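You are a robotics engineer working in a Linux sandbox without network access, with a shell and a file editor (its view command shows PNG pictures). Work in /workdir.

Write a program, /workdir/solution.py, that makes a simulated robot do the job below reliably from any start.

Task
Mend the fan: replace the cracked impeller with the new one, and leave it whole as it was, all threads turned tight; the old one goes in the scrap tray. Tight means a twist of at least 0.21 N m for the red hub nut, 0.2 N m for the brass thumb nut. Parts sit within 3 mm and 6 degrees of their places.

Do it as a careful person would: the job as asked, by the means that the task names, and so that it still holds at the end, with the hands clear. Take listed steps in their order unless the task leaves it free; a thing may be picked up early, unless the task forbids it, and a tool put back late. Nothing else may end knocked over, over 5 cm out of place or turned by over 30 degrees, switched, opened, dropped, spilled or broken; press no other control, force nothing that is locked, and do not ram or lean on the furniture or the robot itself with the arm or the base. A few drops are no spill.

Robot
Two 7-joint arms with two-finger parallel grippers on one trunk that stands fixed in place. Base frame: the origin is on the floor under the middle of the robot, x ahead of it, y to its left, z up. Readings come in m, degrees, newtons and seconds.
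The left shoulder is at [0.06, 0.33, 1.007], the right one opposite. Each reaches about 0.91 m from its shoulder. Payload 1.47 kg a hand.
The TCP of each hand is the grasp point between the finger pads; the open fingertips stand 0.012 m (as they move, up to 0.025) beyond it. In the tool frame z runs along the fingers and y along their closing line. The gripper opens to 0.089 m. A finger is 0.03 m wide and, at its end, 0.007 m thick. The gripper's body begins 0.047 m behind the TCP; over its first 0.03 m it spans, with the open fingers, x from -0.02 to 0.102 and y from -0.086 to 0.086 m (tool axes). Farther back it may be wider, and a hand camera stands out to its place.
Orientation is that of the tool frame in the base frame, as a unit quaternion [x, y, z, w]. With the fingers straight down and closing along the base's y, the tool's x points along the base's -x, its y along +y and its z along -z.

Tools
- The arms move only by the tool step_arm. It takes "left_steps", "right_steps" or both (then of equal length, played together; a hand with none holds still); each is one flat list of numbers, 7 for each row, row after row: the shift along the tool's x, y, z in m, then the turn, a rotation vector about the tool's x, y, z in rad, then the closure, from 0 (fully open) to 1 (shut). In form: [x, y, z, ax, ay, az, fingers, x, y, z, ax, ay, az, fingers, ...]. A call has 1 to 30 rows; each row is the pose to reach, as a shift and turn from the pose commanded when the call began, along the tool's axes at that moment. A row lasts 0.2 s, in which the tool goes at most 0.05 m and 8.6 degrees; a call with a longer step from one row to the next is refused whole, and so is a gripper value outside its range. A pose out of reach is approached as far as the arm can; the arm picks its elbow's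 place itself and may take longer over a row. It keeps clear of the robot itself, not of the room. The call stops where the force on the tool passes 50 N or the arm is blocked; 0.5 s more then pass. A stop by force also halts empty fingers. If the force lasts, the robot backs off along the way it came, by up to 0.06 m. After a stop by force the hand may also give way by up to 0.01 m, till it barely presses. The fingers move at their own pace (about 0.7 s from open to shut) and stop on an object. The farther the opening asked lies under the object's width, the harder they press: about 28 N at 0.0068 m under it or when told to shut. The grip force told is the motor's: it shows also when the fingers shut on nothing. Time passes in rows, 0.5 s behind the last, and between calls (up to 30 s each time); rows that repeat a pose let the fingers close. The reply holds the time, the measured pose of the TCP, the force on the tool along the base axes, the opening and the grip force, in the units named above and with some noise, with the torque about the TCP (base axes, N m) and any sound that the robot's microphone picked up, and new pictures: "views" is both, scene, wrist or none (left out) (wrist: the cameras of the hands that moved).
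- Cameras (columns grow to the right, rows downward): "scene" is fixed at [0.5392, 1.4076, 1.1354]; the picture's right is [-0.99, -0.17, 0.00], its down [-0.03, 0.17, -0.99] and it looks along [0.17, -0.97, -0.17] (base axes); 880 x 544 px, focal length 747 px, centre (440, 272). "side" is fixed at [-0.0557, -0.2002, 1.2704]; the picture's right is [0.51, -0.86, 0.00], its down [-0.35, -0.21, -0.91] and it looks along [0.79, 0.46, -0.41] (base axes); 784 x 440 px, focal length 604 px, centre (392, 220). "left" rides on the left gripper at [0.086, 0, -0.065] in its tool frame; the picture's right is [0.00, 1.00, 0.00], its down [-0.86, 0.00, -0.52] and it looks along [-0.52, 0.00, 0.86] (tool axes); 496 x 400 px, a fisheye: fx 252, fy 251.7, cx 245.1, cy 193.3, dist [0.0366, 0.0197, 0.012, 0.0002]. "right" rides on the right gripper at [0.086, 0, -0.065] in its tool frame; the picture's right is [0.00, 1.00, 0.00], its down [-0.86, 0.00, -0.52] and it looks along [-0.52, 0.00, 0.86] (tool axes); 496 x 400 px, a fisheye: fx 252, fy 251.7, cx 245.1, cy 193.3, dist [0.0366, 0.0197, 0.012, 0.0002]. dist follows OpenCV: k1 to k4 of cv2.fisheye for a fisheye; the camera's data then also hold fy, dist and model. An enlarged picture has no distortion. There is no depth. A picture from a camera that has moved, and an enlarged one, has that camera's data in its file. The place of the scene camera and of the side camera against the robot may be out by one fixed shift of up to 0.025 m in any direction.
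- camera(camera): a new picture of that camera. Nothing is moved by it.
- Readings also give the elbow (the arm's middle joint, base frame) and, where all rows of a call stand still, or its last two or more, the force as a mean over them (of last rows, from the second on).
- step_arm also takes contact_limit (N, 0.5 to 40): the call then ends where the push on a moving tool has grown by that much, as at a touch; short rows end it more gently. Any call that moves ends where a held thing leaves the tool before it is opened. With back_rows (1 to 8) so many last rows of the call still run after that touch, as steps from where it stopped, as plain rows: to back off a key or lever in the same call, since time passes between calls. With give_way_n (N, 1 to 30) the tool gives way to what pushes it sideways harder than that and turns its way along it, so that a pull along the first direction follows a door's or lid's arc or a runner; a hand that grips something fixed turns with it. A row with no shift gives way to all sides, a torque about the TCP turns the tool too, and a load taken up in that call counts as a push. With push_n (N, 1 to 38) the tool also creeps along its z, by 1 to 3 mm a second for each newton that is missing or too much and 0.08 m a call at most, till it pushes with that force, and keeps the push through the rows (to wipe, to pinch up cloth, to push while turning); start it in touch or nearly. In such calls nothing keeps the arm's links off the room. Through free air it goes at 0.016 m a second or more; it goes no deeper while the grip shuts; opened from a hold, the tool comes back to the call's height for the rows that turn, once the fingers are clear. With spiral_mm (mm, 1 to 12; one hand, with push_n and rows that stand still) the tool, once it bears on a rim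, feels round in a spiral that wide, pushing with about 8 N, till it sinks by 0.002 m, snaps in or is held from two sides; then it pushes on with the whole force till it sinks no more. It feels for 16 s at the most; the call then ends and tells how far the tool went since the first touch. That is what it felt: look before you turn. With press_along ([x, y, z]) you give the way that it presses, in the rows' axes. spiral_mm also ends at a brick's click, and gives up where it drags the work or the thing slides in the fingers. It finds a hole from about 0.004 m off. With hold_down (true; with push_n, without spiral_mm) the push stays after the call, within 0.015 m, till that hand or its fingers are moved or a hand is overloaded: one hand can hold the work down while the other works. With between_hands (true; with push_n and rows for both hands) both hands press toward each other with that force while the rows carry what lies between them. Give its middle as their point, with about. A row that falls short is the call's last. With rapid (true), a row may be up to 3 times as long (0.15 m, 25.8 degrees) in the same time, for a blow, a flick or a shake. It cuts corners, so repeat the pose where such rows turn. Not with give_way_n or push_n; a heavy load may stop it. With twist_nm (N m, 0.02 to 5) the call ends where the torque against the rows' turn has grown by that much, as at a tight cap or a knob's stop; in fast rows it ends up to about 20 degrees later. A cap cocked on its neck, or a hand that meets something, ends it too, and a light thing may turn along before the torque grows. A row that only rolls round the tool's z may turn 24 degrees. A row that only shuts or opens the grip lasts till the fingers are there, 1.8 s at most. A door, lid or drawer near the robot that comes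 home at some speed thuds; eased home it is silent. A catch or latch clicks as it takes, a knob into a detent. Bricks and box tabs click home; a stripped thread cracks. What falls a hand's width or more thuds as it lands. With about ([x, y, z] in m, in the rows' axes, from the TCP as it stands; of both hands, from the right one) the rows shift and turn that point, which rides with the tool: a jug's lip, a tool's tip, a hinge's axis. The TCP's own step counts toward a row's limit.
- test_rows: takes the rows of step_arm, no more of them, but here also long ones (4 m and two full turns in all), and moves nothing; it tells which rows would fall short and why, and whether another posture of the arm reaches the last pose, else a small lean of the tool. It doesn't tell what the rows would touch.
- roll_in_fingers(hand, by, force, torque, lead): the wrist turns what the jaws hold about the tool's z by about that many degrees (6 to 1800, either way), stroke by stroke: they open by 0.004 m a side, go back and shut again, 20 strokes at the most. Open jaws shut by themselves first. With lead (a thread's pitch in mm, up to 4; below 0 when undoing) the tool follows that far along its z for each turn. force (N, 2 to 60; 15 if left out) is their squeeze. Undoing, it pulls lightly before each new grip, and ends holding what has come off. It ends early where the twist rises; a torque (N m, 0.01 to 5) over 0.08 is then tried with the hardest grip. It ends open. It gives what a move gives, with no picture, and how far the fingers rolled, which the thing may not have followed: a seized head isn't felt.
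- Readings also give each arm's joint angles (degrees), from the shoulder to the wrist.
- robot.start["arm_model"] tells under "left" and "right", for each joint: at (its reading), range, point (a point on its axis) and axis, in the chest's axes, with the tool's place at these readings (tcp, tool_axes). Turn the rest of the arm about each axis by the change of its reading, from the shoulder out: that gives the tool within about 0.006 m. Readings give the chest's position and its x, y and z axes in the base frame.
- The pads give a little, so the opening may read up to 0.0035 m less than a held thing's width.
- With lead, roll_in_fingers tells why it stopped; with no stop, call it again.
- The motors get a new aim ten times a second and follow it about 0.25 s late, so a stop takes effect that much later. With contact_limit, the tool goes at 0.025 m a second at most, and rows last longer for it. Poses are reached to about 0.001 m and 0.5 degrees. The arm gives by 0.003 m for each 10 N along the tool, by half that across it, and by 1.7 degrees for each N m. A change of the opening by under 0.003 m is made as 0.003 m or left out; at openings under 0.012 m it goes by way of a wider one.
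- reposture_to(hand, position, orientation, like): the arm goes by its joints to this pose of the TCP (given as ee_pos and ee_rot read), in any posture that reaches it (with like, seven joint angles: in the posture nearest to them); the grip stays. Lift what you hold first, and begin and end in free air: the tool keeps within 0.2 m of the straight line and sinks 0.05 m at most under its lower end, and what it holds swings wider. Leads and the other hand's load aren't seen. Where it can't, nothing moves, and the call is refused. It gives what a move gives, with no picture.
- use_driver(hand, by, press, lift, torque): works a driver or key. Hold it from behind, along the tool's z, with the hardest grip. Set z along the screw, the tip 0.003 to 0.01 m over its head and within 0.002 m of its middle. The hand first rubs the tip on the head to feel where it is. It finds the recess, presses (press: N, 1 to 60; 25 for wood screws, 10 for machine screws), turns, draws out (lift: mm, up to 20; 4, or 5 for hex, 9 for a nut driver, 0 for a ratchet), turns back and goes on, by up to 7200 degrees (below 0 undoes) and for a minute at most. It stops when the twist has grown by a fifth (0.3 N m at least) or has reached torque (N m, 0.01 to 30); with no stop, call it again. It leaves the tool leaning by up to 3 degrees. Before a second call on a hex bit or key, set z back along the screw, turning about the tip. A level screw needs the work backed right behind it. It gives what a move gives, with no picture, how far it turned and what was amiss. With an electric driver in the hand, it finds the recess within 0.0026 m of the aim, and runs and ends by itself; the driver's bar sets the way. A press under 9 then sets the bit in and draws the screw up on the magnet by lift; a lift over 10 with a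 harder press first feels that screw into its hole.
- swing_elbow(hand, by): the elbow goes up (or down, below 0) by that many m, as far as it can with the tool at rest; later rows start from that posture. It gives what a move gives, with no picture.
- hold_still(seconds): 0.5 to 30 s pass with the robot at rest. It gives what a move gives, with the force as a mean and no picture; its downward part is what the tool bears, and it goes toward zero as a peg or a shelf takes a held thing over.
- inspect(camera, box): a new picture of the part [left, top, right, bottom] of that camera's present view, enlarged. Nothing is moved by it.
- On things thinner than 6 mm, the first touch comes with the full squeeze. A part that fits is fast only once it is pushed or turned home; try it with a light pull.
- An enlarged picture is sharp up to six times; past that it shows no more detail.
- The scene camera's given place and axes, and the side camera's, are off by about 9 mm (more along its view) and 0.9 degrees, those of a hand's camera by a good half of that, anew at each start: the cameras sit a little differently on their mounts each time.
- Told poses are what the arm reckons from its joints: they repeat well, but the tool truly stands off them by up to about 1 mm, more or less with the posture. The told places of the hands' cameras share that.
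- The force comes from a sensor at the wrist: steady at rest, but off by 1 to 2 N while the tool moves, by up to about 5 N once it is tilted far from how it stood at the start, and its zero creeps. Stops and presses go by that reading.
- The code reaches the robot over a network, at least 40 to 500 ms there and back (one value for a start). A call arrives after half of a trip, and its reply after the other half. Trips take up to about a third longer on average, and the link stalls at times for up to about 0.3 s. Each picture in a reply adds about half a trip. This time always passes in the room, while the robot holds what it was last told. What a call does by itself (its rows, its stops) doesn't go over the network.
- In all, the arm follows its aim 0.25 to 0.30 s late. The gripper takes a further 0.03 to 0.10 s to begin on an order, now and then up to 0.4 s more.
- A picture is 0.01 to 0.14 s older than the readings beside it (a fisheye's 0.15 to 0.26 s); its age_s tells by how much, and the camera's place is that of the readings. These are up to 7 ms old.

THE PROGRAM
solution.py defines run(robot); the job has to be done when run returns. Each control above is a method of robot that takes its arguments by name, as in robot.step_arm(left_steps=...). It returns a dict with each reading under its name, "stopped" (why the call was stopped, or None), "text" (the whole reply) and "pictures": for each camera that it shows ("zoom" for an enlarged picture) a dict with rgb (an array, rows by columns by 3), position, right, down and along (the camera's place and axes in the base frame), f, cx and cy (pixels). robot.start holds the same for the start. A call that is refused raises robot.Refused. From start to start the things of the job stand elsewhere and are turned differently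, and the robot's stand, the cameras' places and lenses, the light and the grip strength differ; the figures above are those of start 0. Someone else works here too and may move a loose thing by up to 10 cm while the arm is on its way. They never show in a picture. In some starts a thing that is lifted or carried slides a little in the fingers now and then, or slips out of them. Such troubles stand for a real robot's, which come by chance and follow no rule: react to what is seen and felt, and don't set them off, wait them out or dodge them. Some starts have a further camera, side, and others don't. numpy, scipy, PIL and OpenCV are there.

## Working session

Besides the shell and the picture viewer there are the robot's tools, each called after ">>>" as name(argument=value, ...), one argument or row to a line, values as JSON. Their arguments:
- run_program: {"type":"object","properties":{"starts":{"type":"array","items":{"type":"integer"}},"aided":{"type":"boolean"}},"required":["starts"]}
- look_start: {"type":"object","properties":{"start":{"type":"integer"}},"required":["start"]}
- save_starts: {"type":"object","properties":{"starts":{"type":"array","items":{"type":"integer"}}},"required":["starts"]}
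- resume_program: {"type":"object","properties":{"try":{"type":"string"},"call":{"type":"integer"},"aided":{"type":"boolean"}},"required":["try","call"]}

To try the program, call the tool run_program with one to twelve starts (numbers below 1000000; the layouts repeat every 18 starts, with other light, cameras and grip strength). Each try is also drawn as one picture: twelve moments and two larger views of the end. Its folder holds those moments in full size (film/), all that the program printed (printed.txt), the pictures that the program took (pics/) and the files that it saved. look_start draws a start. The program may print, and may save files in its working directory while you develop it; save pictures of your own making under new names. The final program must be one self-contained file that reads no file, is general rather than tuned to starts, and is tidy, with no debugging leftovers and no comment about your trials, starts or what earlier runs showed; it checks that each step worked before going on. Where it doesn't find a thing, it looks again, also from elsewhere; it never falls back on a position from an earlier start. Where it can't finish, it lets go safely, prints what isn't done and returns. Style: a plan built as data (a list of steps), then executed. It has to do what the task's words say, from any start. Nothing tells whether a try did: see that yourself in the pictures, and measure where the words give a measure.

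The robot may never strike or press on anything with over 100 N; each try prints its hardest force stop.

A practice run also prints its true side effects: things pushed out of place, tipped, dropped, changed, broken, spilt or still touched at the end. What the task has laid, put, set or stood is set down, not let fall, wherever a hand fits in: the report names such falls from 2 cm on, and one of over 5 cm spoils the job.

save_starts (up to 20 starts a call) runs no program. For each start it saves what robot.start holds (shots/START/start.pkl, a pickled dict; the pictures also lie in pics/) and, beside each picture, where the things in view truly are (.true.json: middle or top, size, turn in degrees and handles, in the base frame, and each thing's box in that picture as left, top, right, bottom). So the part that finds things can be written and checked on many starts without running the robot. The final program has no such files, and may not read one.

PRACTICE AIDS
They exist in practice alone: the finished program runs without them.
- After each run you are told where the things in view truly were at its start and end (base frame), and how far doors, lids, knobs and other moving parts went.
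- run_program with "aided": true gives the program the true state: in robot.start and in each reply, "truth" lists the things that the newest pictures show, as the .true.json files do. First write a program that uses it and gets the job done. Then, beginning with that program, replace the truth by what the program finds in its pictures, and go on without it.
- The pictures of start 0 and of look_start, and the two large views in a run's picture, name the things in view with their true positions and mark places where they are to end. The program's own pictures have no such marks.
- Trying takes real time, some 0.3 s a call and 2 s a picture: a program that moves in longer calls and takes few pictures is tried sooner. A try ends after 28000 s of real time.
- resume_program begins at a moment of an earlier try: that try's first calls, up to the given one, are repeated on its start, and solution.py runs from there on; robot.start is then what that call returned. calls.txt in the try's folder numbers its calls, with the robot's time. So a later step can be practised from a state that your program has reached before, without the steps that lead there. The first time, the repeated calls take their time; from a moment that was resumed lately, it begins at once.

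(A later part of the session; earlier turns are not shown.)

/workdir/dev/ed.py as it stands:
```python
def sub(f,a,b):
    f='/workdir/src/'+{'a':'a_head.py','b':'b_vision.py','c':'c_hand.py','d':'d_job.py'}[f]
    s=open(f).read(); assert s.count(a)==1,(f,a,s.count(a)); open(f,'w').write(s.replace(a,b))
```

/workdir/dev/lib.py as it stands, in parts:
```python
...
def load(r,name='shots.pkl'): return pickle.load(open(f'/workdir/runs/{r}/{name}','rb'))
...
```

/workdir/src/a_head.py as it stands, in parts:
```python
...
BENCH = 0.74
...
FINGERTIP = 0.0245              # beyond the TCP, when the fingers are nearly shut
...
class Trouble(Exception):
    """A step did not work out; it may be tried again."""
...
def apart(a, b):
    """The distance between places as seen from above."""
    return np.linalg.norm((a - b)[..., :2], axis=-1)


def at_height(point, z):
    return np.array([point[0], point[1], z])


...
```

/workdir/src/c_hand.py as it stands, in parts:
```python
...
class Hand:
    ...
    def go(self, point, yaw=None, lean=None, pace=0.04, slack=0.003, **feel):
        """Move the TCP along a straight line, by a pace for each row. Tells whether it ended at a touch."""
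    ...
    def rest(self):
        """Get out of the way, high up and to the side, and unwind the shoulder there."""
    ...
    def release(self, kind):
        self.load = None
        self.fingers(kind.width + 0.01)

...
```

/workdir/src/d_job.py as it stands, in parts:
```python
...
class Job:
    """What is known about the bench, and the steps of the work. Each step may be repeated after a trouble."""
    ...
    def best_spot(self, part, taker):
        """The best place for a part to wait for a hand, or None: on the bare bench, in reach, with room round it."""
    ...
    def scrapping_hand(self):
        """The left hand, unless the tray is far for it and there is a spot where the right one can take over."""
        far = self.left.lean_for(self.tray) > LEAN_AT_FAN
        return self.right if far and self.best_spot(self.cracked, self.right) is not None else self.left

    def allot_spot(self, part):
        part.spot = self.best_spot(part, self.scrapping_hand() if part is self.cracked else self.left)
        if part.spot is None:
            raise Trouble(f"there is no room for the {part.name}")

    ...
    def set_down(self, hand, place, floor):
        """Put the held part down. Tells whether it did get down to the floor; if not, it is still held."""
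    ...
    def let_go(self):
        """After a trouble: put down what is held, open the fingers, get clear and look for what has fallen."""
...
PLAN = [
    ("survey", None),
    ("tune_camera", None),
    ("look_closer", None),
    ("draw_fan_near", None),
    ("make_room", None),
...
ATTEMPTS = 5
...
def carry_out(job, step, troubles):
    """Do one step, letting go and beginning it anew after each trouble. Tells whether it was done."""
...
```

```bash
cd /workdir && cat src/d_job.py | head -420
```

```text
# ----------------------------------------------------------------------------------------------------- the job

THUMB_NUTS = ("first thumb nut", "second thumb nut", "third thumb nut")


class Job:
    """What is known about the bench, and the steps of the work. Each step may be repeated after a trouble."""

    def __init__(self, robot):
        self.left, self.right = Hand(robot, "left"), Hand(robot, "right")
        self.nuts = [Part(name, THUMB_NUT, BRASS, post=post) for post, name in enumerate(THUMB_NUTS)]
        self.guard = Part("guard", GUARD, dark_wire)
        self.hub_nut = Part("hub nut", HUB_NUT, RED)
        self.cracked = Part("cracked impeller", IMPELLER, TAN)
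        self.new = Part("new impeller", IMPELLER, white, mounted=False)
        self.stack = [self.guard, self.hub_nut, self.cracked, self.new, Part("collar", COLLAR, white)]
        self.parts = {part.name: part for part in self.nuts + self.stack}
        self.fan = self.tray = self.grid = self.bare = None
        self.spin = self.blade_spin = 0.0       # of the first post, and of the blades as they were found
        self.fan_known = False
        self.drawn = np.zeros(3)                # how far the fan has been drawn from its place

    # Finding

    def place_of(self, part):
        """Where the top of a part is when it sits on the fan."""
        off_centre = 0.0 if part.post is None else POST_CIRCLE * heading(self.spin + 120.0 * part.post)
        return at_height(self.fan + off_centre, part.kind.seat)

    def uppermost(self):
        return next(part for part in self.stack if part.mounted)

    def examine(self, hand, part, guess, reach=0.005, spread=0.0):
        """Look closely for a part near a guess, and note its place. Tells whether it is there."""
        kind, spin = part.kind, part.spin
        if kind is GUARD:
            view = hand.look(guess, kind.radius + reach)
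            if reach > 0.005:
                matches = pattern_matches(view, part, guess, reach, 0.012 if hand.calibrated else CAMERA_DOUBT, 0.001)
                if not matches:
                    return False
                guess = matches[0][1]
                marks = (THUMB_NUT.rings, guess[2] - 0.001), (EYELET_RINGS, guess[2] - EYELET_DEPTH)
                spin += wrap(triangle_spin(view, guess, marks) - spin, kind.symmetry)
            share, top, frame = fit_guard(view, guess, turned(spin))
            top, spin = top if share > 0.4 else None, bearing(frame[:, 0])
        else:
            top = hand.sight(kind.rings, guess, reach, spread)
            if kind is IMPELLER and top is not None and reach > 0.005:
                matches = pattern_matches(hand.glance(), part, top, 0.004)
                spin = matches[0][2] / 5 if matches else spin
        if top is not None:
            part.top, part.spin = top, spin
        return top is not None

    def visit(self, hand, part, guess, reach, spread):
        """Go above a guess and examine a part there."""
        lean = hand.lean_for(guess)
        back, z = (0.04, TRAVEL + 0.04) if part.kind is GUARD else (0.0, TRAVEL)
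        hand.rise()
        hand.opening = part.kind.width + 0.012
        hand.travel(guess - back * heading(hand.outward(guess)), lean=lean, z=z)
        return self.examine(hand, part, guess, reach, spread)

    def overlook(self, hand, point):
        """A view from high up, straight down on a point."""
        hand.travel(point - 0.09 * heading(hand.outward(point)), lean=25.0, z=TRAVEL + 0.12)
        return hand.glance()

    def locate(self, hand, part):
        """Find a part: where it was last seen, or else anywhere round there."""
        last, kind = part.top, part.kind
        if self.visit(hand, part, last, 0.012, kind.thread if part.mounted else 0.0):
            return
        if part.mounted and self.fan_known:
            self.lose_fan()
        others = [other.top for other in self.parts.values()
                  if other.kind is kind and other is not part and other.top is not None]
        level = at_height(last, kind.seat if part.mounted else BENCH + kind.height)
        for shift in ((0, 0, 0), (-0.06, 0.12, 0), (-0.06, -0.12, 0), (0.08, 0, 0)):
            matches = pattern_matches(self.overlook(hand, level + shift), part, level, 0.25)
            guesses = [top for _, top, _ in matches if all(apart(top, other) > kind.radius for other in others)]
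            for guess in guesses[:3]:
                if self.visit(hand, part, guess, 0.02, 0.008) or self.tip_over(hand, part, guess):
                    return
        raise Trouble(f"the {part.name} is not to be found")

    def tip_over(self, hand, part, guess):
        """If a nut stands on its rim near a guess, push it over onto a face. Tells whether it then lies there."""
        kind = part.kind
        if part.mounted or not kind.thread:
            return False
        hand.travel(guess - CAMERA_PLACE[0] * heading(hand.outward(guess)))
        guess = at_height(guess, BENCH + kind.radius)
        box = outline(hand.look(guess, kind.radius + 0.02), part, guess, 0.02)
        if box is None or np.abs(box[1] - (kind.height, kind.width)).max() > 0.004:
            return False
        middle, _, axis = box
        push = min(heading(np.array([axis, axis + 180])), key=lambda way: apart(middle + 0.01 * way, part.spot))
        start = at_height(middle - 0.03 * push, BENCH + kind.width - 0.014 + FINGERTIP)
        hand.opening = 0.0
        hand.travel(start, self.clear_yaw(hand, start, 0.0, axis, 180))
        hand.go(start + 0.025 * UP)
        for forward, upward in ((0.0, 0.0), (0.013, 0.013), (0.028, 0.013)):
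            if hand.go(start + forward * push + upward * UP, pace=0.003, contact_limit=4):
                break
        return self.visit(hand, part, at_height(middle + 0.02 * push, BENCH + kind.height), 0.02, 0.0)

    def find_fallen(self, hand, part):
        """Find a part that has slipped out of the fingers: back on its pin, or wherever else it came to lie."""
        kind, home, slipped_at = part.kind, self.place_of(part), part.top
        part.mounted = bool(apart(slipped_at, home) < 0.03
                            and self.visit(hand, part, home + kind.thread * UP, 0.012, 0.008)
                            and apart(part.top, home) < 0.004)
        if not part.mounted:
            if part.top is slipped_at:
                part.top = at_height(slipped_at, BENCH + kind.height)
            self.locate(hand, part)
        part.fallen = False

    def settle_fan(self, centre, spin):
        self.fan, self.spin = at_height(centre, BENCH), self.spin + wrap(spin - self.spin, 120)
        for part in self.parts.values():
            if part.mounted:
                part.top = at_height(self.place_of(part), part.kind.seat if part.top is None else part.top[2])
        self.fan_known = True

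    def lose_fan(self):
        self.fan_known = False
        raise Trouble("the fan is not where it was")

    def find_fan(self):
        """Find the fan from what is uppermost on it, unless nothing has put its place in doubt."""
        if not self.fan_known:
            part = self.uppermost()
            self.locate(self.left, part)
            if part is self.guard:
                self.settle_fan(part.top, part.spin)
            else:
                self.overlook(self.left, part.top)
                view = self.left.look(part.top, FRAME_RADIUS + 0.02)
                self.settle_fan(part.top, triangle_spin(view, part.top, (STUD, SHOULDER)))

    def sight_mark(self, mark, place, back=0.0):
        """The exact middle of a mark of the fan, seen from above or from farther back."""
        hand, (radii, z) = self.left, mark
        lean = hand.load.lean if hand.load else hand.lean_for(place)
        for turn in (0, 50, -50):
            yaw = hand.outward(place) + turn
            hand.travel(place - back * heading(yaw), yaw, lean)
            found = hand.measure(radii, at_height(place, z), 0.004, 0.0)
            if found:
                return found[0].along(found[1], z)
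        return self.lose_fan()

    def sight_studs(self):
        studs = np.array([self.sight_mark(STUD, self.place_of(nut)) for nut in self.nuts])
        turns = [wrap(bearing(stud - studs.mean(0)) - self.spin, 120) for stud in studs]
        self.settle_fan(studs.mean(0), self.spin + np.mean(turns))

    def find_tray(self, hand):
        for shift in ((0, 0, 0), (0, 0, 0), (-0.06, 0.1, 0), (-0.06, -0.1, 0), (0, 0, 0)):
            share, middle = match_tray(self.overlook(hand, self.tray + shift), self.tray, 0.15)
            if share > 0.4:
                moved, self.tray = apart(middle, self.tray), middle
                if moved < 0.02:
                    return
        raise Trouble("the scrap tray is not to be found")

    # Making room

    def loose_things(self, but=None):
        """The middles and radii of what lies on the bench, or is to lie there."""
        things = [(self.tray, TRAY_SIDE * 0.7)]
        for part in self.parts.values():
            places = (part.spot, None if part.mounted else part.top)
            things += [(place, part.kind.radius) for place in places if place is not None and part is not but]
        return things

    def best_spot(self, part, taker):
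        """The best place for a part to wait for a hand, or None: on the bare bench, in reach, with room round it."""
        room = distance_transform_edt(self.bare) * apart(self.grid[0, 0], self.grid[0, 1])
        for place, radius in self.loose_things(but=part) + [(self.fan, BASE_RADIUS)]:
            room = np.minimum(room, apart(self.grid, place) - radius)
        giving, taking = apart(self.grid, self.left.shoulder), apart(self.grid, taker.shoulder)
        fit = ((room > part.kind.radius + 0.005) & (giving < 0.73) & (taking < 0.77)
               & (apart(self.grid, self.fan) > 0.19) & (self.grid[..., 0] < (self.fan - self.drawn)[0] + 0.02)
               & (np.minimum(giving, taking) > 0.3))
        strain = np.maximum(np.maximum(giving, taking) - 0.66, 0)
        merit = np.minimum(room - part.kind.radius, 0.05) - 0.5 * strain - 0.1 * apart(self.grid, self.fan)
        return self.grid[best_cell(np.where(fit, merit, -1))] if fit.any() else None

    def scrapping_hand(self):
        """The left hand, unless the tray is far for it and there is a spot where the right one can take over."""
        far = self.left.lean_for(self.tray) > LEAN_AT_FAN
        return self.right if far and self.best_spot(self.cracked, self.right) is not None else self.left

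    def allot_spot(self, part):
        part.spot = self.best_spot(part, self.scrapping_hand() if part is self.cracked else self.left)
        if part.spot is None:
            raise Trouble(f"there is no room for the {part.name}")

    def clear_yaw(self, hand, point, lean, spin=0.0, period=10.0):
        """Of the yaws a period apart, the one nearest to outward at which the gripper's body clears the fan."""
        outward, behind = hand.outward(point), 0.045 + 0.1 * np.sin(np.radians(lean))

        def cost(yaw):
            ahead, aside = heading(np.array([yaw, yaw + 90])) @ (self.fan - point)
            gap = np.hypot(max(-behind - ahead, ahead - 0.105, 0), max(abs(aside) - 0.086, 0)) - FRAME_RADIUS
            return abs(yaw - outward) + 10000 * max(0.015 - gap, 0)

        turns = wrap(spin - outward + np.arange(0, 360, period))
        return min(outward + turns[np.abs(turns) < 130], key=cost)

    def slide_fan(self, shift):
        """Slide the fan over the bench by what is uppermost on it."""
        hand, part, start = self.left, self.uppermost(), self.fan
        self.straddle(hand, part, hand.lean_for(part.top + shift))
        hand.grip(part)
        self.drawn = self.drawn + shift
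        self.fan_known = False
        hand.go(hand.tcp + shift, pace=0.006, slack=0.015)
        part.top = hand.load_top()
        hand.release(part.kind)
        self.find_fan()
        self.drawn = self.drawn - shift + self.fan - start

    # Handling

    def straddle(self, hand, part, lean=0.0):
        """Bring the open fingers round a part."""
        self.locate(hand, part)
        lean = max(lean, hand.lean_for(part.top))
        yaw = self.clear_yaw(hand, part.top, lean, *((part.spin + 60, 120) if part.kind is GUARD else ()))
        above = GRIP_HEIGHT * UP + 0.015 * np.sin(np.radians(lean)) * (UP - heading(yaw))
        hand.travel(part.top, yaw, lean)
        hand.go(part.top + above + 0.03 * UP)
        if not self.examine(hand, part, part.top):
            raise Trouble(f"the {part.name} is no longer where it was")
        hand.go(part.top + above + 0.018 * UP)
        if hand.go(part.top + above, pace=0.003, contact_limit=5):
            raise Trouble(f"the fingers met something at the {part.name}")

    def pick(self, hand, part, lean=0.0):
        if hand.load is None:
            if part.mounted:
                self.find_fan()
            self.straddle(hand, part, lean)
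            hand.grip(part)
            if not hand.lift():
                hand.release(part.kind)
                raise Trouble(f"the {part.name} does not come free")
            if part is self.cracked and part.mounted:
                self.blade_spin = part.spin
            part.mounted = False

    def set_down(self, hand, place, floor):
        """Put the held part down. Tells whether it did get down to the floor; if not, it is still held."""
        part = hand.load.part
        top, yaw = at_height(place, floor + part.kind.height), self.clear_yaw(hand, place, hand.load.lean)
        hand.travel(top, yaw, hand.load.lean)
        hand.check_load()
        hand.carry(top + 0.04 * UP, yaw)
        if hand.lower(top, yaw, 3) > 0.007:
            hand.rise()
            return False
        part.top, part.spin = at_height(hand.load_top(), top[2]), hand.yaw + hand.load.spin
        hand.release(part.kind)
        hand.rise()
        return True

    def put_aside(self, hand):
        part = hand.load.part
        for _ in range(3):
            if part.spot is None:
                self.allot_spot(part)
            if self.set_down(hand, part.spot, BENCH):
                return
            self.bare &= apart(self.grid, part.spot) > part.kind.radius + 0.04
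            part.spot = None
        raise Trouble(f"the {part.name} finds no free place on the bench")

    def let_go(self):
        """After a trouble: put down what is held, open the fingers, get clear and look for what has fallen."""
        for hand in (self.right, self.left):
            if hand.load and not hand.load.part.mounted:
                self.put_aside(hand)
            hand.load = None
            hand.fingers(max(hand.opening, hand.width + 0.01))
            hand.rise()
        self.right.rest()
        for part in self.parts.values():
            if part.fallen:
                self.find_fallen(self.left, part)

    # The steps

    def survey(self):
        """Look over the bench for the fan, the new impeller, the tray and bare places."""
        self.withdraw()
        views, guards, impellers, trays = [], [], [], []
        for x, lean in ((0.5, 25.0), (0.42, 15.0), (0.52, 40.0)):
            for y in (0.55, 0.33, 0.11, -0.11):
                self.left.go(np.array([x, y, 1.12]), 0.0, lean)
                view = self.left.glance()
                views.append(view)
                ahead = np.array([0.6, view.origin[1], BENCH + IMPELLER.height])
                guards += pattern_matches(view, self.guard, at_height(ahead, GUARD.seat), 0.3, CAMERA_DOUBT)
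                impellers += pattern_matches(view, self.new, ahead, 0.3)
                trays.append(match_tray(view, ahead + [0.02, -0.05, 0.0], 0.3))
            guard, new, tray = (max(found, key=lambda match: match[0], default=(0,))
                                for found in (guards, impellers, trays))
            if guard[0] > 0.28 and new[0] > 0.37 and tray[0] > 0.85:
                self.guard.top, self.new.top, self.tray = guard[1], new[1], tray[1]
                self.grid, self.bare = bare_bench(views, guard[1], min(guard[1][0] - 0.095, new[1][0] - 0.017))
                return
        raise Trouble("the fan, the new impeller and the tray are not all to be seen")

    def tune_camera(self):
        self.find_fan()
        nearest = min((nut.top for nut in self.nuts), key=lambda top: apart(top, self.left.shoulder))
        self.left.calibrate(THUMB_NUT.rings, at_height(nearest, THUMB_NUT.seat))
        for part in self.parts.values():
            if part.mounted:
                part.top = self.place_of(part)
        self.fan_known = False

    def look_closer(self):
        self.locate(self.left, self.new)
        self.find_tray(self.left)

    def draw_fan_near(self):
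        """Bring all three posts within reach of the upright tool, by the shortest way that is free."""
        for _ in range(3):
            self.find_fan()
            posts = [self.place_of(nut) for nut in self.nuts]
            if max(apart(post, self.left.shoulder) for post in posts) <= UPRIGHT_REACH:
                return
            shifts = plane_grid(np.zeros(3), 0.2, 0.005).reshape(-1, 3)
            fit = np.all([apart(post + shifts, self.left.shoulder) < UPRIGHT_REACH - 0.008 for post in posts], axis=0)
            for place, radius in self.loose_things():
                fit &= apart(self.fan + shifts, place) >= min(BASE_RADIUS + radius + 0.005, apart(self.fan, place))
            if fit.any():
                self.slide_fan(min(shifts[fit], key=np.linalg.norm))
        raise Trouble("the fan cannot be brought within reach")

    def make_room(self):
        if self.scrapping_hand() is self.right:
            self.allot_spot(self.cracked)
        if self.best_spot(self.guard, self.left) is None:
            self.cracked.spot = None
        for part in (self.guard, *self.nuts, self.hub_nut):
            self.allot_spot(part)

    def unscrew(self, part):
        """Turn a nut till it has risen off its thread, and lift it off."""
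        hand, kind = self.left, part.kind
        if not part.mounted:
            return
        self.draw_fan_near()
        self.straddle(hand, part)
        free = kind.seat + kind.thread
        for _ in range(4):
            for _ in range(max(2, int((free - part.top[2]) / kind.pitch * 180 / WRIST_RANGE) + 1)):
                hand.regrip(kind, -WRIST_RANGE, kind.seat + TURNING_HEIGHT)
                hand.roll(-2 * WRIST_RANGE, kind.pitch)
            hand.release(kind)
            if not self.examine(hand, part, at_height(part.top, free), spread=kind.thread):
                raise Trouble(f"the {part.name} is not to be seen between the fingers")
            if part.top[2] > free - 0.002:
                hand.go(part.top + GRIP_HEIGHT * UP)
                hand.grip(part)
                if hand.lift():
                    part.mounted = False
                    return
                hand.release(kind)
        raise Trouble(f"the {part.name} does not come off its thread")

    def set_aside(self, part):
        if part.spot is None:
            self.allot_spot(part)
        self.pick(self.left, part, self.left.lean_for(part.spot))
        self.put_aside(self.left)

    def scrap(self, part):
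        """Lay a part in the tray; where that is far, the right hand takes the part over on the bench."""
        hand = self.scrapping_hand()
        if hand is self.right:
            if part.mounted or hand.lean_for(part.top) > 20:
                self.set_aside(part)
            self.left.rest()
            if not hand.calibrated:
                self.locate(hand, part)
                hand.calibrate(part.kind.rings, at_height(part.top, BENCH + part.kind.height))
        self.pick(hand, part, hand.lean_for(self.tray))
        self.find_tray(hand)
        if not self.set_down(hand, self.tray, TRAY_FLOOR):
            raise Trouble(f"the {part.name} does not get down into the tray")
        self.find_tray(hand)
        self.locate(hand, part)
        if apart(part.top, self.tray) > 0.03 or part.top[2] > TRAY_FLOOR + part.kind.height + 0.006:
            raise Trouble(f"the {part.name} does not lie in the tray")
        part.spot = None
        self.right.rest()

    def put_on(self, part):
        """Lower a part over its pin or pins, as far as it goes without turning."""
        hand, kind = self.left, part.kind
        self.find_fan()
        if kind.thread:
            self.draw_fan_near()
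        if kind is GUARD:
            self.sight_studs()
        self.pick(hand, part)
        mark = (HUB_NUT.rings, HUB_NUT.seat) if kind is GUARD else kind.pin
        middle = self.sight_mark(mark, self.place_of(part), 0.0 if kind.thread else CAMERA_PLACE[0])
        top, outward = at_height(middle, kind.seat + kind.thread), hand.outward(middle)
        hand.travel(top, outward, hand.load.lean)
        if not hand.check_load():
            raise Trouble(f"the {part.name} is not to be made out in the fingers")
```

```bash
cd /workdir && sed -n 420,600p src/d_job.py; echo ------; cat dev/build.sh dev/dbg.py dev/lg.sh dev/ed.py dev/mkres.py dev/pic.py
```

```text
            raise Trouble(f"the {part.name} is not to be made out in the fingers")
        spin = self.spin if kind is GUARD else self.blade_spin
        yaw = outward + wrap(spin - hand.load.spin - outward, kind.symmetry)
        hand.travel(top, yaw, hand.load.lean)
        for rise in (0.008, 0.004):
            hand.carry(at_height(top, kind.pin[1] + kind.height + rise), yaw)
        if hand.lower(top, yaw, 5) > 0.002 and hand.feel_in(top) > 0.002:
            raise Trouble(f"the {part.name} does not go on")
        part.top, part.spin, part.spot, part.mounted = top, hand.yaw + hand.load.spin, None, True
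        hand.release(kind)
        seen = self.examine(hand, part, top, spread=0.004) if kind.thread else self.visit(hand, part, top, 0.012, 0.0)
        if not seen or apart(part.top, top) > 0.003 or abs(part.top[2] - top[2]) > 0.003:
            raise Trouble(f"the {part.name} does not sit in its place")
        part.top = top

    def seated(self, hand, part):
        return (self.examine(hand, part, at_height(part.top, part.kind.seat), spread=part.kind.thread)
                and part.top[2] < part.kind.seat + 0.0015)

    def tighten(self, part):
        """Run a nut down its thread, then turn it on by small steps till it bears the twist asked for at rest."""
        hand, kind = self.left, part.kind
        z = kind.seat + TURNING_HEIGHT
        if np.linalg.norm(hand.tcp - part.top) < 0.025:
            hand.go(at_height(part.top, z + kind.thread), lean=0.0)
        else:
            self.draw_fan_near()
            self.straddle(hand, part)
        zero, borne = hand.twist, 0.0
        for _ in range(16):
            hand.regrip(kind, WRIST_RANGE, z)
            if hand.roll(2 * WRIST_RANGE, kind.pitch, twist_nm=0.15) and self.seated(hand, part):
                break
        else:
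            raise Trouble(f"the {part.name} does not run down its thread")
        hand.regrip(kind, 90, z)
        for turn in range(0, 180, 3):
            hand.roll(3, 0.0)
            borne = max(borne, hand.twist - zero)
            if hand.twist - zero > kind.tight + np.interp(turn, (60, 180), (0.08, 0.02)):
                break
        hand.release(kind)
        hand.rise()
        if borne < kind.tight + 0.02:
            raise Trouble(f"the {part.name} bears only {borne:.2f} N m")
        print(f"The {part.name} bears {borne:.2f} N m.")

    def push_fan_back(self):
        for _ in range(3):
            self.find_fan()
            if np.linalg.norm(self.drawn) < 0.005:
                return
            self.slide_fan(-self.drawn)
        raise Trouble("the fan does not go back to its place")

    def look_over(self):
        """See that the guard and its nuts are down in their places."""
        self.fan_known = False
        self.find_fan()
        for part in (self.guard, *self.nuts):
            self.locate(self.left, part)
            if np.linalg.norm(part.top - self.place_of(part)) > 0.004:
                raise Trouble(f"the {part.name} is not in its place")

    def withdraw(self):
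        self.right.rest()
        self.left.rest()


PLAN = [
    ("survey", None),
    ("tune_camera", None),
    ("look_closer", None),
    ("draw_fan_near", None),
    ("make_room", None),
    *[(action, nut) for nut in THUMB_NUTS for action in ("unscrew", "set_aside")],
    ("set_aside", "guard"),
    ("unscrew", "hub nut"),
    ("set_aside", "hub nut"),
    ("scrap", "cracked impeller"),
    ("put_on", "new impeller"),
    ("put_on", "hub nut"),
    ("tighten", "hub nut"),
    ("put_on", "guard"),
    *[(action, nut) for nut in THUMB_NUTS for action in ("put_on", "tighten")],
    ("push_fan_back", None),
    ("look_over", None),
    ("withdraw", None),
]
ATTEMPTS = 5


def wording(step):
    return " ".join(filter(None, step)).replace("_", " ")


def carry_out(job, step, troubles):
    """Do one step, letting go and beginning it anew after each trouble. Tells whether it was done."""
    action, name = step
    for _ in range(ATTEMPTS):
        try:
            getattr(job, action)(*([job.parts[name]] if name else []))
            return True
        except troubles as trouble:
            print(f"{wording(step)}: {trouble}")
        for _ in range(ATTEMPTS):
            try:
                job.let_go()
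                break
            except troubles as trouble:
                print(f"letting go: {trouble}")
    return False


def run(robot):
    job = Job(robot)
    for number, step in enumerate(PLAN):
        if not carry_out(job, step, (Trouble, robot.Refused)):
            print("Not done: " + "; ".join(map(wording, PLAN[number:])))
            return
    print("The fan is mended.")
------
#!/bin/bash
cd /workdir; python3 - "$@" <<'PY'
import glob,sys
s='\n\n\n'.join(open(f).read().strip('\n') for f in sorted(glob.glob('src/*.py')))+'\n'
for f in sys.argv[1:]: s+=open('dev/'+f).read()
open('solution.py','w').write(s);compile(s,'s','exec');print(len(s.split('\n')),'lines')
PY

# ---- development logging
import traceback as _tb, pickle as _pk
np.set_printoptions(precision=4, suppress=True, linewidth=220)
_S = dict(t=0.0, n=0, truth=None, pic=0)
def _log(*a):
    with open("log.txt", "a") as f: print("%4d %6.1f" % (_S["n"], _S["t"]), *a, file=f)
class _Spy:
    def __init__(s, r): s._r = r; s.start = r.start; s.Refused = r.Refused
    def __getattr__(s, name):
        def call(**kw):
            try: r = getattr(s._r, name)(**kw)
            except s._r.Refused as e:
                _log("REFUSED", name, e); raise
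            _S["n"] += 1; _S["t"] = r.get("time", _S["t"])
            if r.get("truth"): _S["truth"] = r["truth"]
            if name == "reposture_to": _log("reposture", kw["hand"], r[kw["hand"] + "_joint angles"], r["stopped"])
            if name == "step_arm":
                h = "left" if "left_steps" in kw else "right"
                R = Rotation.from_quat(r[h + "_ee_rot"]).as_matrix()
                extra = [l[:160] for l in r["text"].split("\n") if not l.startswith(("left_", "right_", "chest", "time", "left joints", "right joints", "stopped in"))]
                _log("   ", h[0], len(kw[h + "_steps"]) // 7, np.array(r[h + "_ee_pos"]), "yaw %.1f lean %.1f" % (bearing(R[:, 1]) + 90, np.degrees(np.arcsin(R[2, 0]))), "J", r[h + "_joint angles"][2], r[h + "_joint angles"][-1],
                     "w", r[h + "_width"], "F", r[h + "_force"], "Tz", r[h + "_wrist_torque"][2], {k: v for k, v in kw.items() if k not in ("views", h + "_steps", "press_along")} or "", (r["stopped"] or "")[:75], extra or "")
            return r
        return call
def _near(p):
    T = [t for t in _S["truth"] or [] if "centre" in t and "foot_top_z" in t and t["name"] != "fan motor"]
    if not T or p is None: return ""
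    t = min(T, key=lambda t: np.linalg.norm(np.r_[t["centre"][:2], t["foot_top_z"][1]] - p))
    return "| %s %s top %s yaw %s tilt %s" % (t["name"], t["centre"][:2], t["foot_top_z"][1], t["yaw"], t["tilt"])
def _wrap(cls, name, say):
    f = getattr(cls, name)
    def g(self, *a, **k):
        r = f(self, *a, **k); _log(name, *say(self, r, *a)); return r
    setattr(cls, name, g)
_wrap(Job, "examine", lambda s, r, h, p, g, *a: (p.name, r, "guess", g, "->", p.top, "spin %.1f" % p.spin, _near(p.top)))
_wrap(Job, "sight_mark", lambda s, r, m, p, *a: (m, p, "->", r))
_wrap(Job, "settle_fan", lambda s, r, *a: (s.fan, s.spin))
_wrap(Job, "find_tray", lambda s, r, *a: (s.tray, _near(s.tray)))
_wrap(Job, "allot_spot", lambda s, r, p: (p.name, p.spot))
_wrap(Hand, "calibrate", lambda s, r, *a: (s.correction * 1000,))
_wrap(Hand, "check_load", lambda s, r: (r, s.load.offset, "lean %.1f spin %.1f" % (s.load.lean, s.load.spin), s.load_top(), _near(s.load_top())))
_wrap(Hand, "lower", lambda s, r, *a: ("%.4f" % r,))
_wrap(Hand, "feel_in", lambda s, r, *a: ("%.4f" % r,))
for _n in ("search_rings", "fit_rings", "fit_guard", "match_tray"):
    def _mk(f, n):
        def g(*a, **k):
            r = f(*a, **k); _log("      ", n, "%.2f" % r[0], r[1]); return r
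        return g
    globals()[_n] = _mk(globals()[_n], _n)
_carry, _run, _init = carry_out, run, Trouble.__init__
def _tinit(s, *a): _init(s, *a); _log("TROUBLE", *a)
Trouble.__init__ = _tinit
def carry_out(job, step, troubles):
    _log("STEP", step)
    with open("states.pkl", "ab") as f:
        _pk.dump((_S["n"], step, {k: v for k, v in vars(job).items() if k in ("fan", "tray", "grid", "bare", "spin", "blade_spin", "fan_known", "drawn")},
                  {p.name: (p.mounted, p.top, p.spin, p.spot) for p in job.parts.values()}, [(h.correction, h.calibrated, h.gains, h.opening) for h in (job.left, job.right)]), f)
    return _carry(job, step, troubles)
def run(robot):
    try: _run(_Spy(robot))
    except Exception: print(_tb.format_exc()[-900:])
#!/bin/bash
# usage: lg.sh RUN from to [all]
awk -v a=$2 -v b=$3 '$1>=a && $1<=b' /workdir/runs/$1/log.txt | if [ "$4" = all ]; then cat; elif [ "$4" = brief ]; then grep -Ev "^ *[0-9]+ +[0-9.]+     " ; else grep -Ev "search_rings|match_tray"; fi | sed -E 's/ +/ /g; s/\(left hand\)|\(right hand\)//; s/the force on the tool changed.*/TOUCH/; s/the torque grew.*/TWIST/; s/contact_limit/cl/' | cut -c1-${W:-190}
def sub(f,a,b):
    f='/workdir/src/'+{'a':'a_head.py','b':'b_vision.py','c':'c_hand.py','d':'d_job.py'}[f]
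    s=open(f).read(); assert s.count(a)==1,(f,a,s.count(a)); open(f,'w').write(s.replace(a,b))
"""mkres.py RUN CALL [extra.py]: solution.py that restores the job's state of a logged try at the step that holds CALL"""
import sys,pickle,base64,zlib,subprocess
run,call=sys.argv[1],int(sys.argv[2])
S=[]
with open(f'/workdir/runs/{run}/states.pkl','rb') as f:
    while True:
        try: S.append(pickle.load(f))
        except EOFError: break
s=[x for x in S if x[0]<=call][-1];print('state at',s[0],s[1])
st=pickle.load(open(f'/workdir/shots/{int(run.split("start")[1])%18}/start.pkl','rb'))
blob=base64.b64encode(zlib.compress(pickle.dumps((s,st['arm_model'])))).decode()
code=f'''
import base64 as _b64, zlib as _zl
_STATE,_MODEL=_pk.loads(_zl.decompress(_b64.b64decode("{blob}")))
def _restore(robot):
    robot.start["arm_model"]=_MODEL
    job=Job(robot);s=_STATE
    vars(job).update(s[2])
    for k,(m,t,sp,spot) in s[3].items(): p=job.parts[k];p.mounted,p.top,p.spin,p.spot=m,t,sp,spot
    for h,x in zip((job.left,job.right),s[4]): h.correction,h.calibrated,h.gains=x[:3]
    return job,PLAN.index(s[1])
def _finish(job,robot,first,last=None):
    for step in PLAN[first:last]:
        if not carry_out(job,step,(Trouble,robot.Refused)): print("Not done",step);return
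    print("done")
def _main(robot):
    job,k=_restore(robot);_finish(job,robot,k)
'''
if len(sys.argv)>3: code+=open(sys.argv[3]).read()
code+='''
def run(robot):
    try: _main(_Spy(robot))
    except Exception: print(_tb.format_exc()[-900:])
'''
open('/workdir/dev/_res.py','w').write(code)
subprocess.run(['/workdir/dev/build.sh','dbg.py','_res.py'])
"""pic.py RUN cols size call call ...  -> dev/view.png with the pictures taken at these calls"""
import sys,glob,cv2,numpy as np
sys.path.insert(0,'/workdir/dev')
from mont import mont
def table(run):
    calls=[int(l.split()[0]) for l in open(f'/workdir/runs/{run}/calls.txt') if l.split()[-1] in('inspect','camera')]
    pics=[p for p in sorted(glob.glob(f'/workdir/runs/{run}/pics/*.png'),key=lambda p:int(p.split('/')[-1].split('_')[0])) if not p.split('/')[-1].startswith('000')]
    return dict(zip(calls[::-1],pics[::-1]))
if __name__=='__main__':
    T=table(sys.argv[1]);ims=[]
    for c in sys.argv[4:]:
        im=cv2.imread(T[int(c)]);cv2.putText(im,c,(5,25),0,.9,(0,255,0),2);ims.append(im)
    cv2.imwrite('/workdir/dev/view.png',mont(ims,int(sys.argv[2]),int(sys.argv[3])))
```

```bash
cd /workdir/dev && python3 - <<'EOF'
from ed import sub
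sub('d','''        part.spot = self.best_spot(part, self.scrapping_hand() if part is self.cracked else self.left)
        if part.spot is None:
            raise Trouble(f"there is no room for the {part.name}")
''','''        spot = self.best_spot(part, self.scrapping_hand() if part is self.cracked else self.left)
        if spot is None:
            raise Trouble(f"there is no room for the {part.name}")
        part.spot = spot
''')
sub('d','''        part = hand.load.part
        for _ in range(3):
            if part.spot is None:
                self.allot_spot(part)
            if self.set_down(hand, part.spot, BENCH):
                return
            self.bare &= apart(self.grid, part.spot) > part.kind.radius + 0.04
            part.spot = None
        raise''','''        part = hand.load.part
        if part.spot is None:
            self.allot_spot(part)
        for _ in range(3):
            if self.set_down(hand, part.spot, BENCH):
                return
            self.bare &= apart(self.grid, part.spot) > part.kind.radius + 0.04
            self.allot_spot(part)
        raise''')
sub('d','''        part.top, part.spin, part.spot, part.mounted = top, hand.yaw + hand.load.spin, None, True
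''','''        part.top, part.spin, part.mounted = top, hand.yaw + hand.load.spin, True
''')
sub('d','''        if not seen or apart(part.top, top) > 0.003 or abs(part.top[2] - top[2]) > 0.003:
            raise''','''        if not seen or apart(part.top, top) > 0.003 or abs(part.top[2] - top[2]) > 0.003:
            part.fallen = True
            raise''')
sub('d','''    # The steps

''','''    def give_up(self, hand):
        """Lower whatever is still held till it bears, open the fingers and get clear."""
        if hand.load:
            hand.go(at_height(hand.tcp, BENCH + FINGERTIP), pace=0.003, contact_limit=3)
            hand.release(hand.load.part.kind)
        hand.rest()

    # The steps

''')
sub('d','''        for _ in range(ATTEMPTS):
            try:
                job.let_go()''','''        for _ in range(2):
            try:
                job.let_go()''')
sub('d','''    job = Job(robot)
    for number, step in enumerate(PLAN):
        if not carry_out(job, step, (Trouble, robot.Refused)):
''','''    job, troubles = Job(robot), (Trouble, robot.Refused)
    for number, step in enumerate(PLAN):
        if not carry_out(job, step, troubles):
            for hand in (job.right, job.left):
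                with suppress(*troubles):
                    job.give_up(hand)
''')
sub('a','''from dataclasses import dataclass
''','''from contextlib import suppress
from dataclasses import dataclass
''')
EOF
./build.sh dbg.py; cd /workdir; grep -n "spot" src/d_job.py
```

```text
1294 lines
99:        push = min(heading(np.array([axis, axis + 180])), key=lambda way: apart(middle + 0.01 * way, part.spot))
176:            places = (part.spot, None if part.mounted else part.top)
180:    def best_spot(self, part, taker):
194:        """The left hand, unless the tray is far for it and there is a spot where the right one can take over."""
196:        return self.right if far and self.best_spot(self.cracked, self.right) is not None else self.left
198:    def allot_spot(self, part):
199:        spot = self.best_spot(part, self.scrapping_hand() if part is self.cracked else self.left)
200:        if spot is None:
202:        part.spot = spot
275:        if part.spot is None:
276:            self.allot_spot(part)
278:            if self.set_down(hand, part.spot, BENCH):
280:            self.bare &= apart(self.grid, part.spot) > part.kind.radius + 0.04
281:            self.allot_spot(part)
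357:            self.allot_spot(self.cracked)
358:        if self.best_spot(self.guard, self.left) is None:
359:            self.cracked.spot = None
361:            self.allot_spot(part)
388:        if part.spot is None:
389:            self.allot_spot(part)
390:        self.pick(self.left, part, self.left.lean_for(part.spot))
411:        part.spot = None
```

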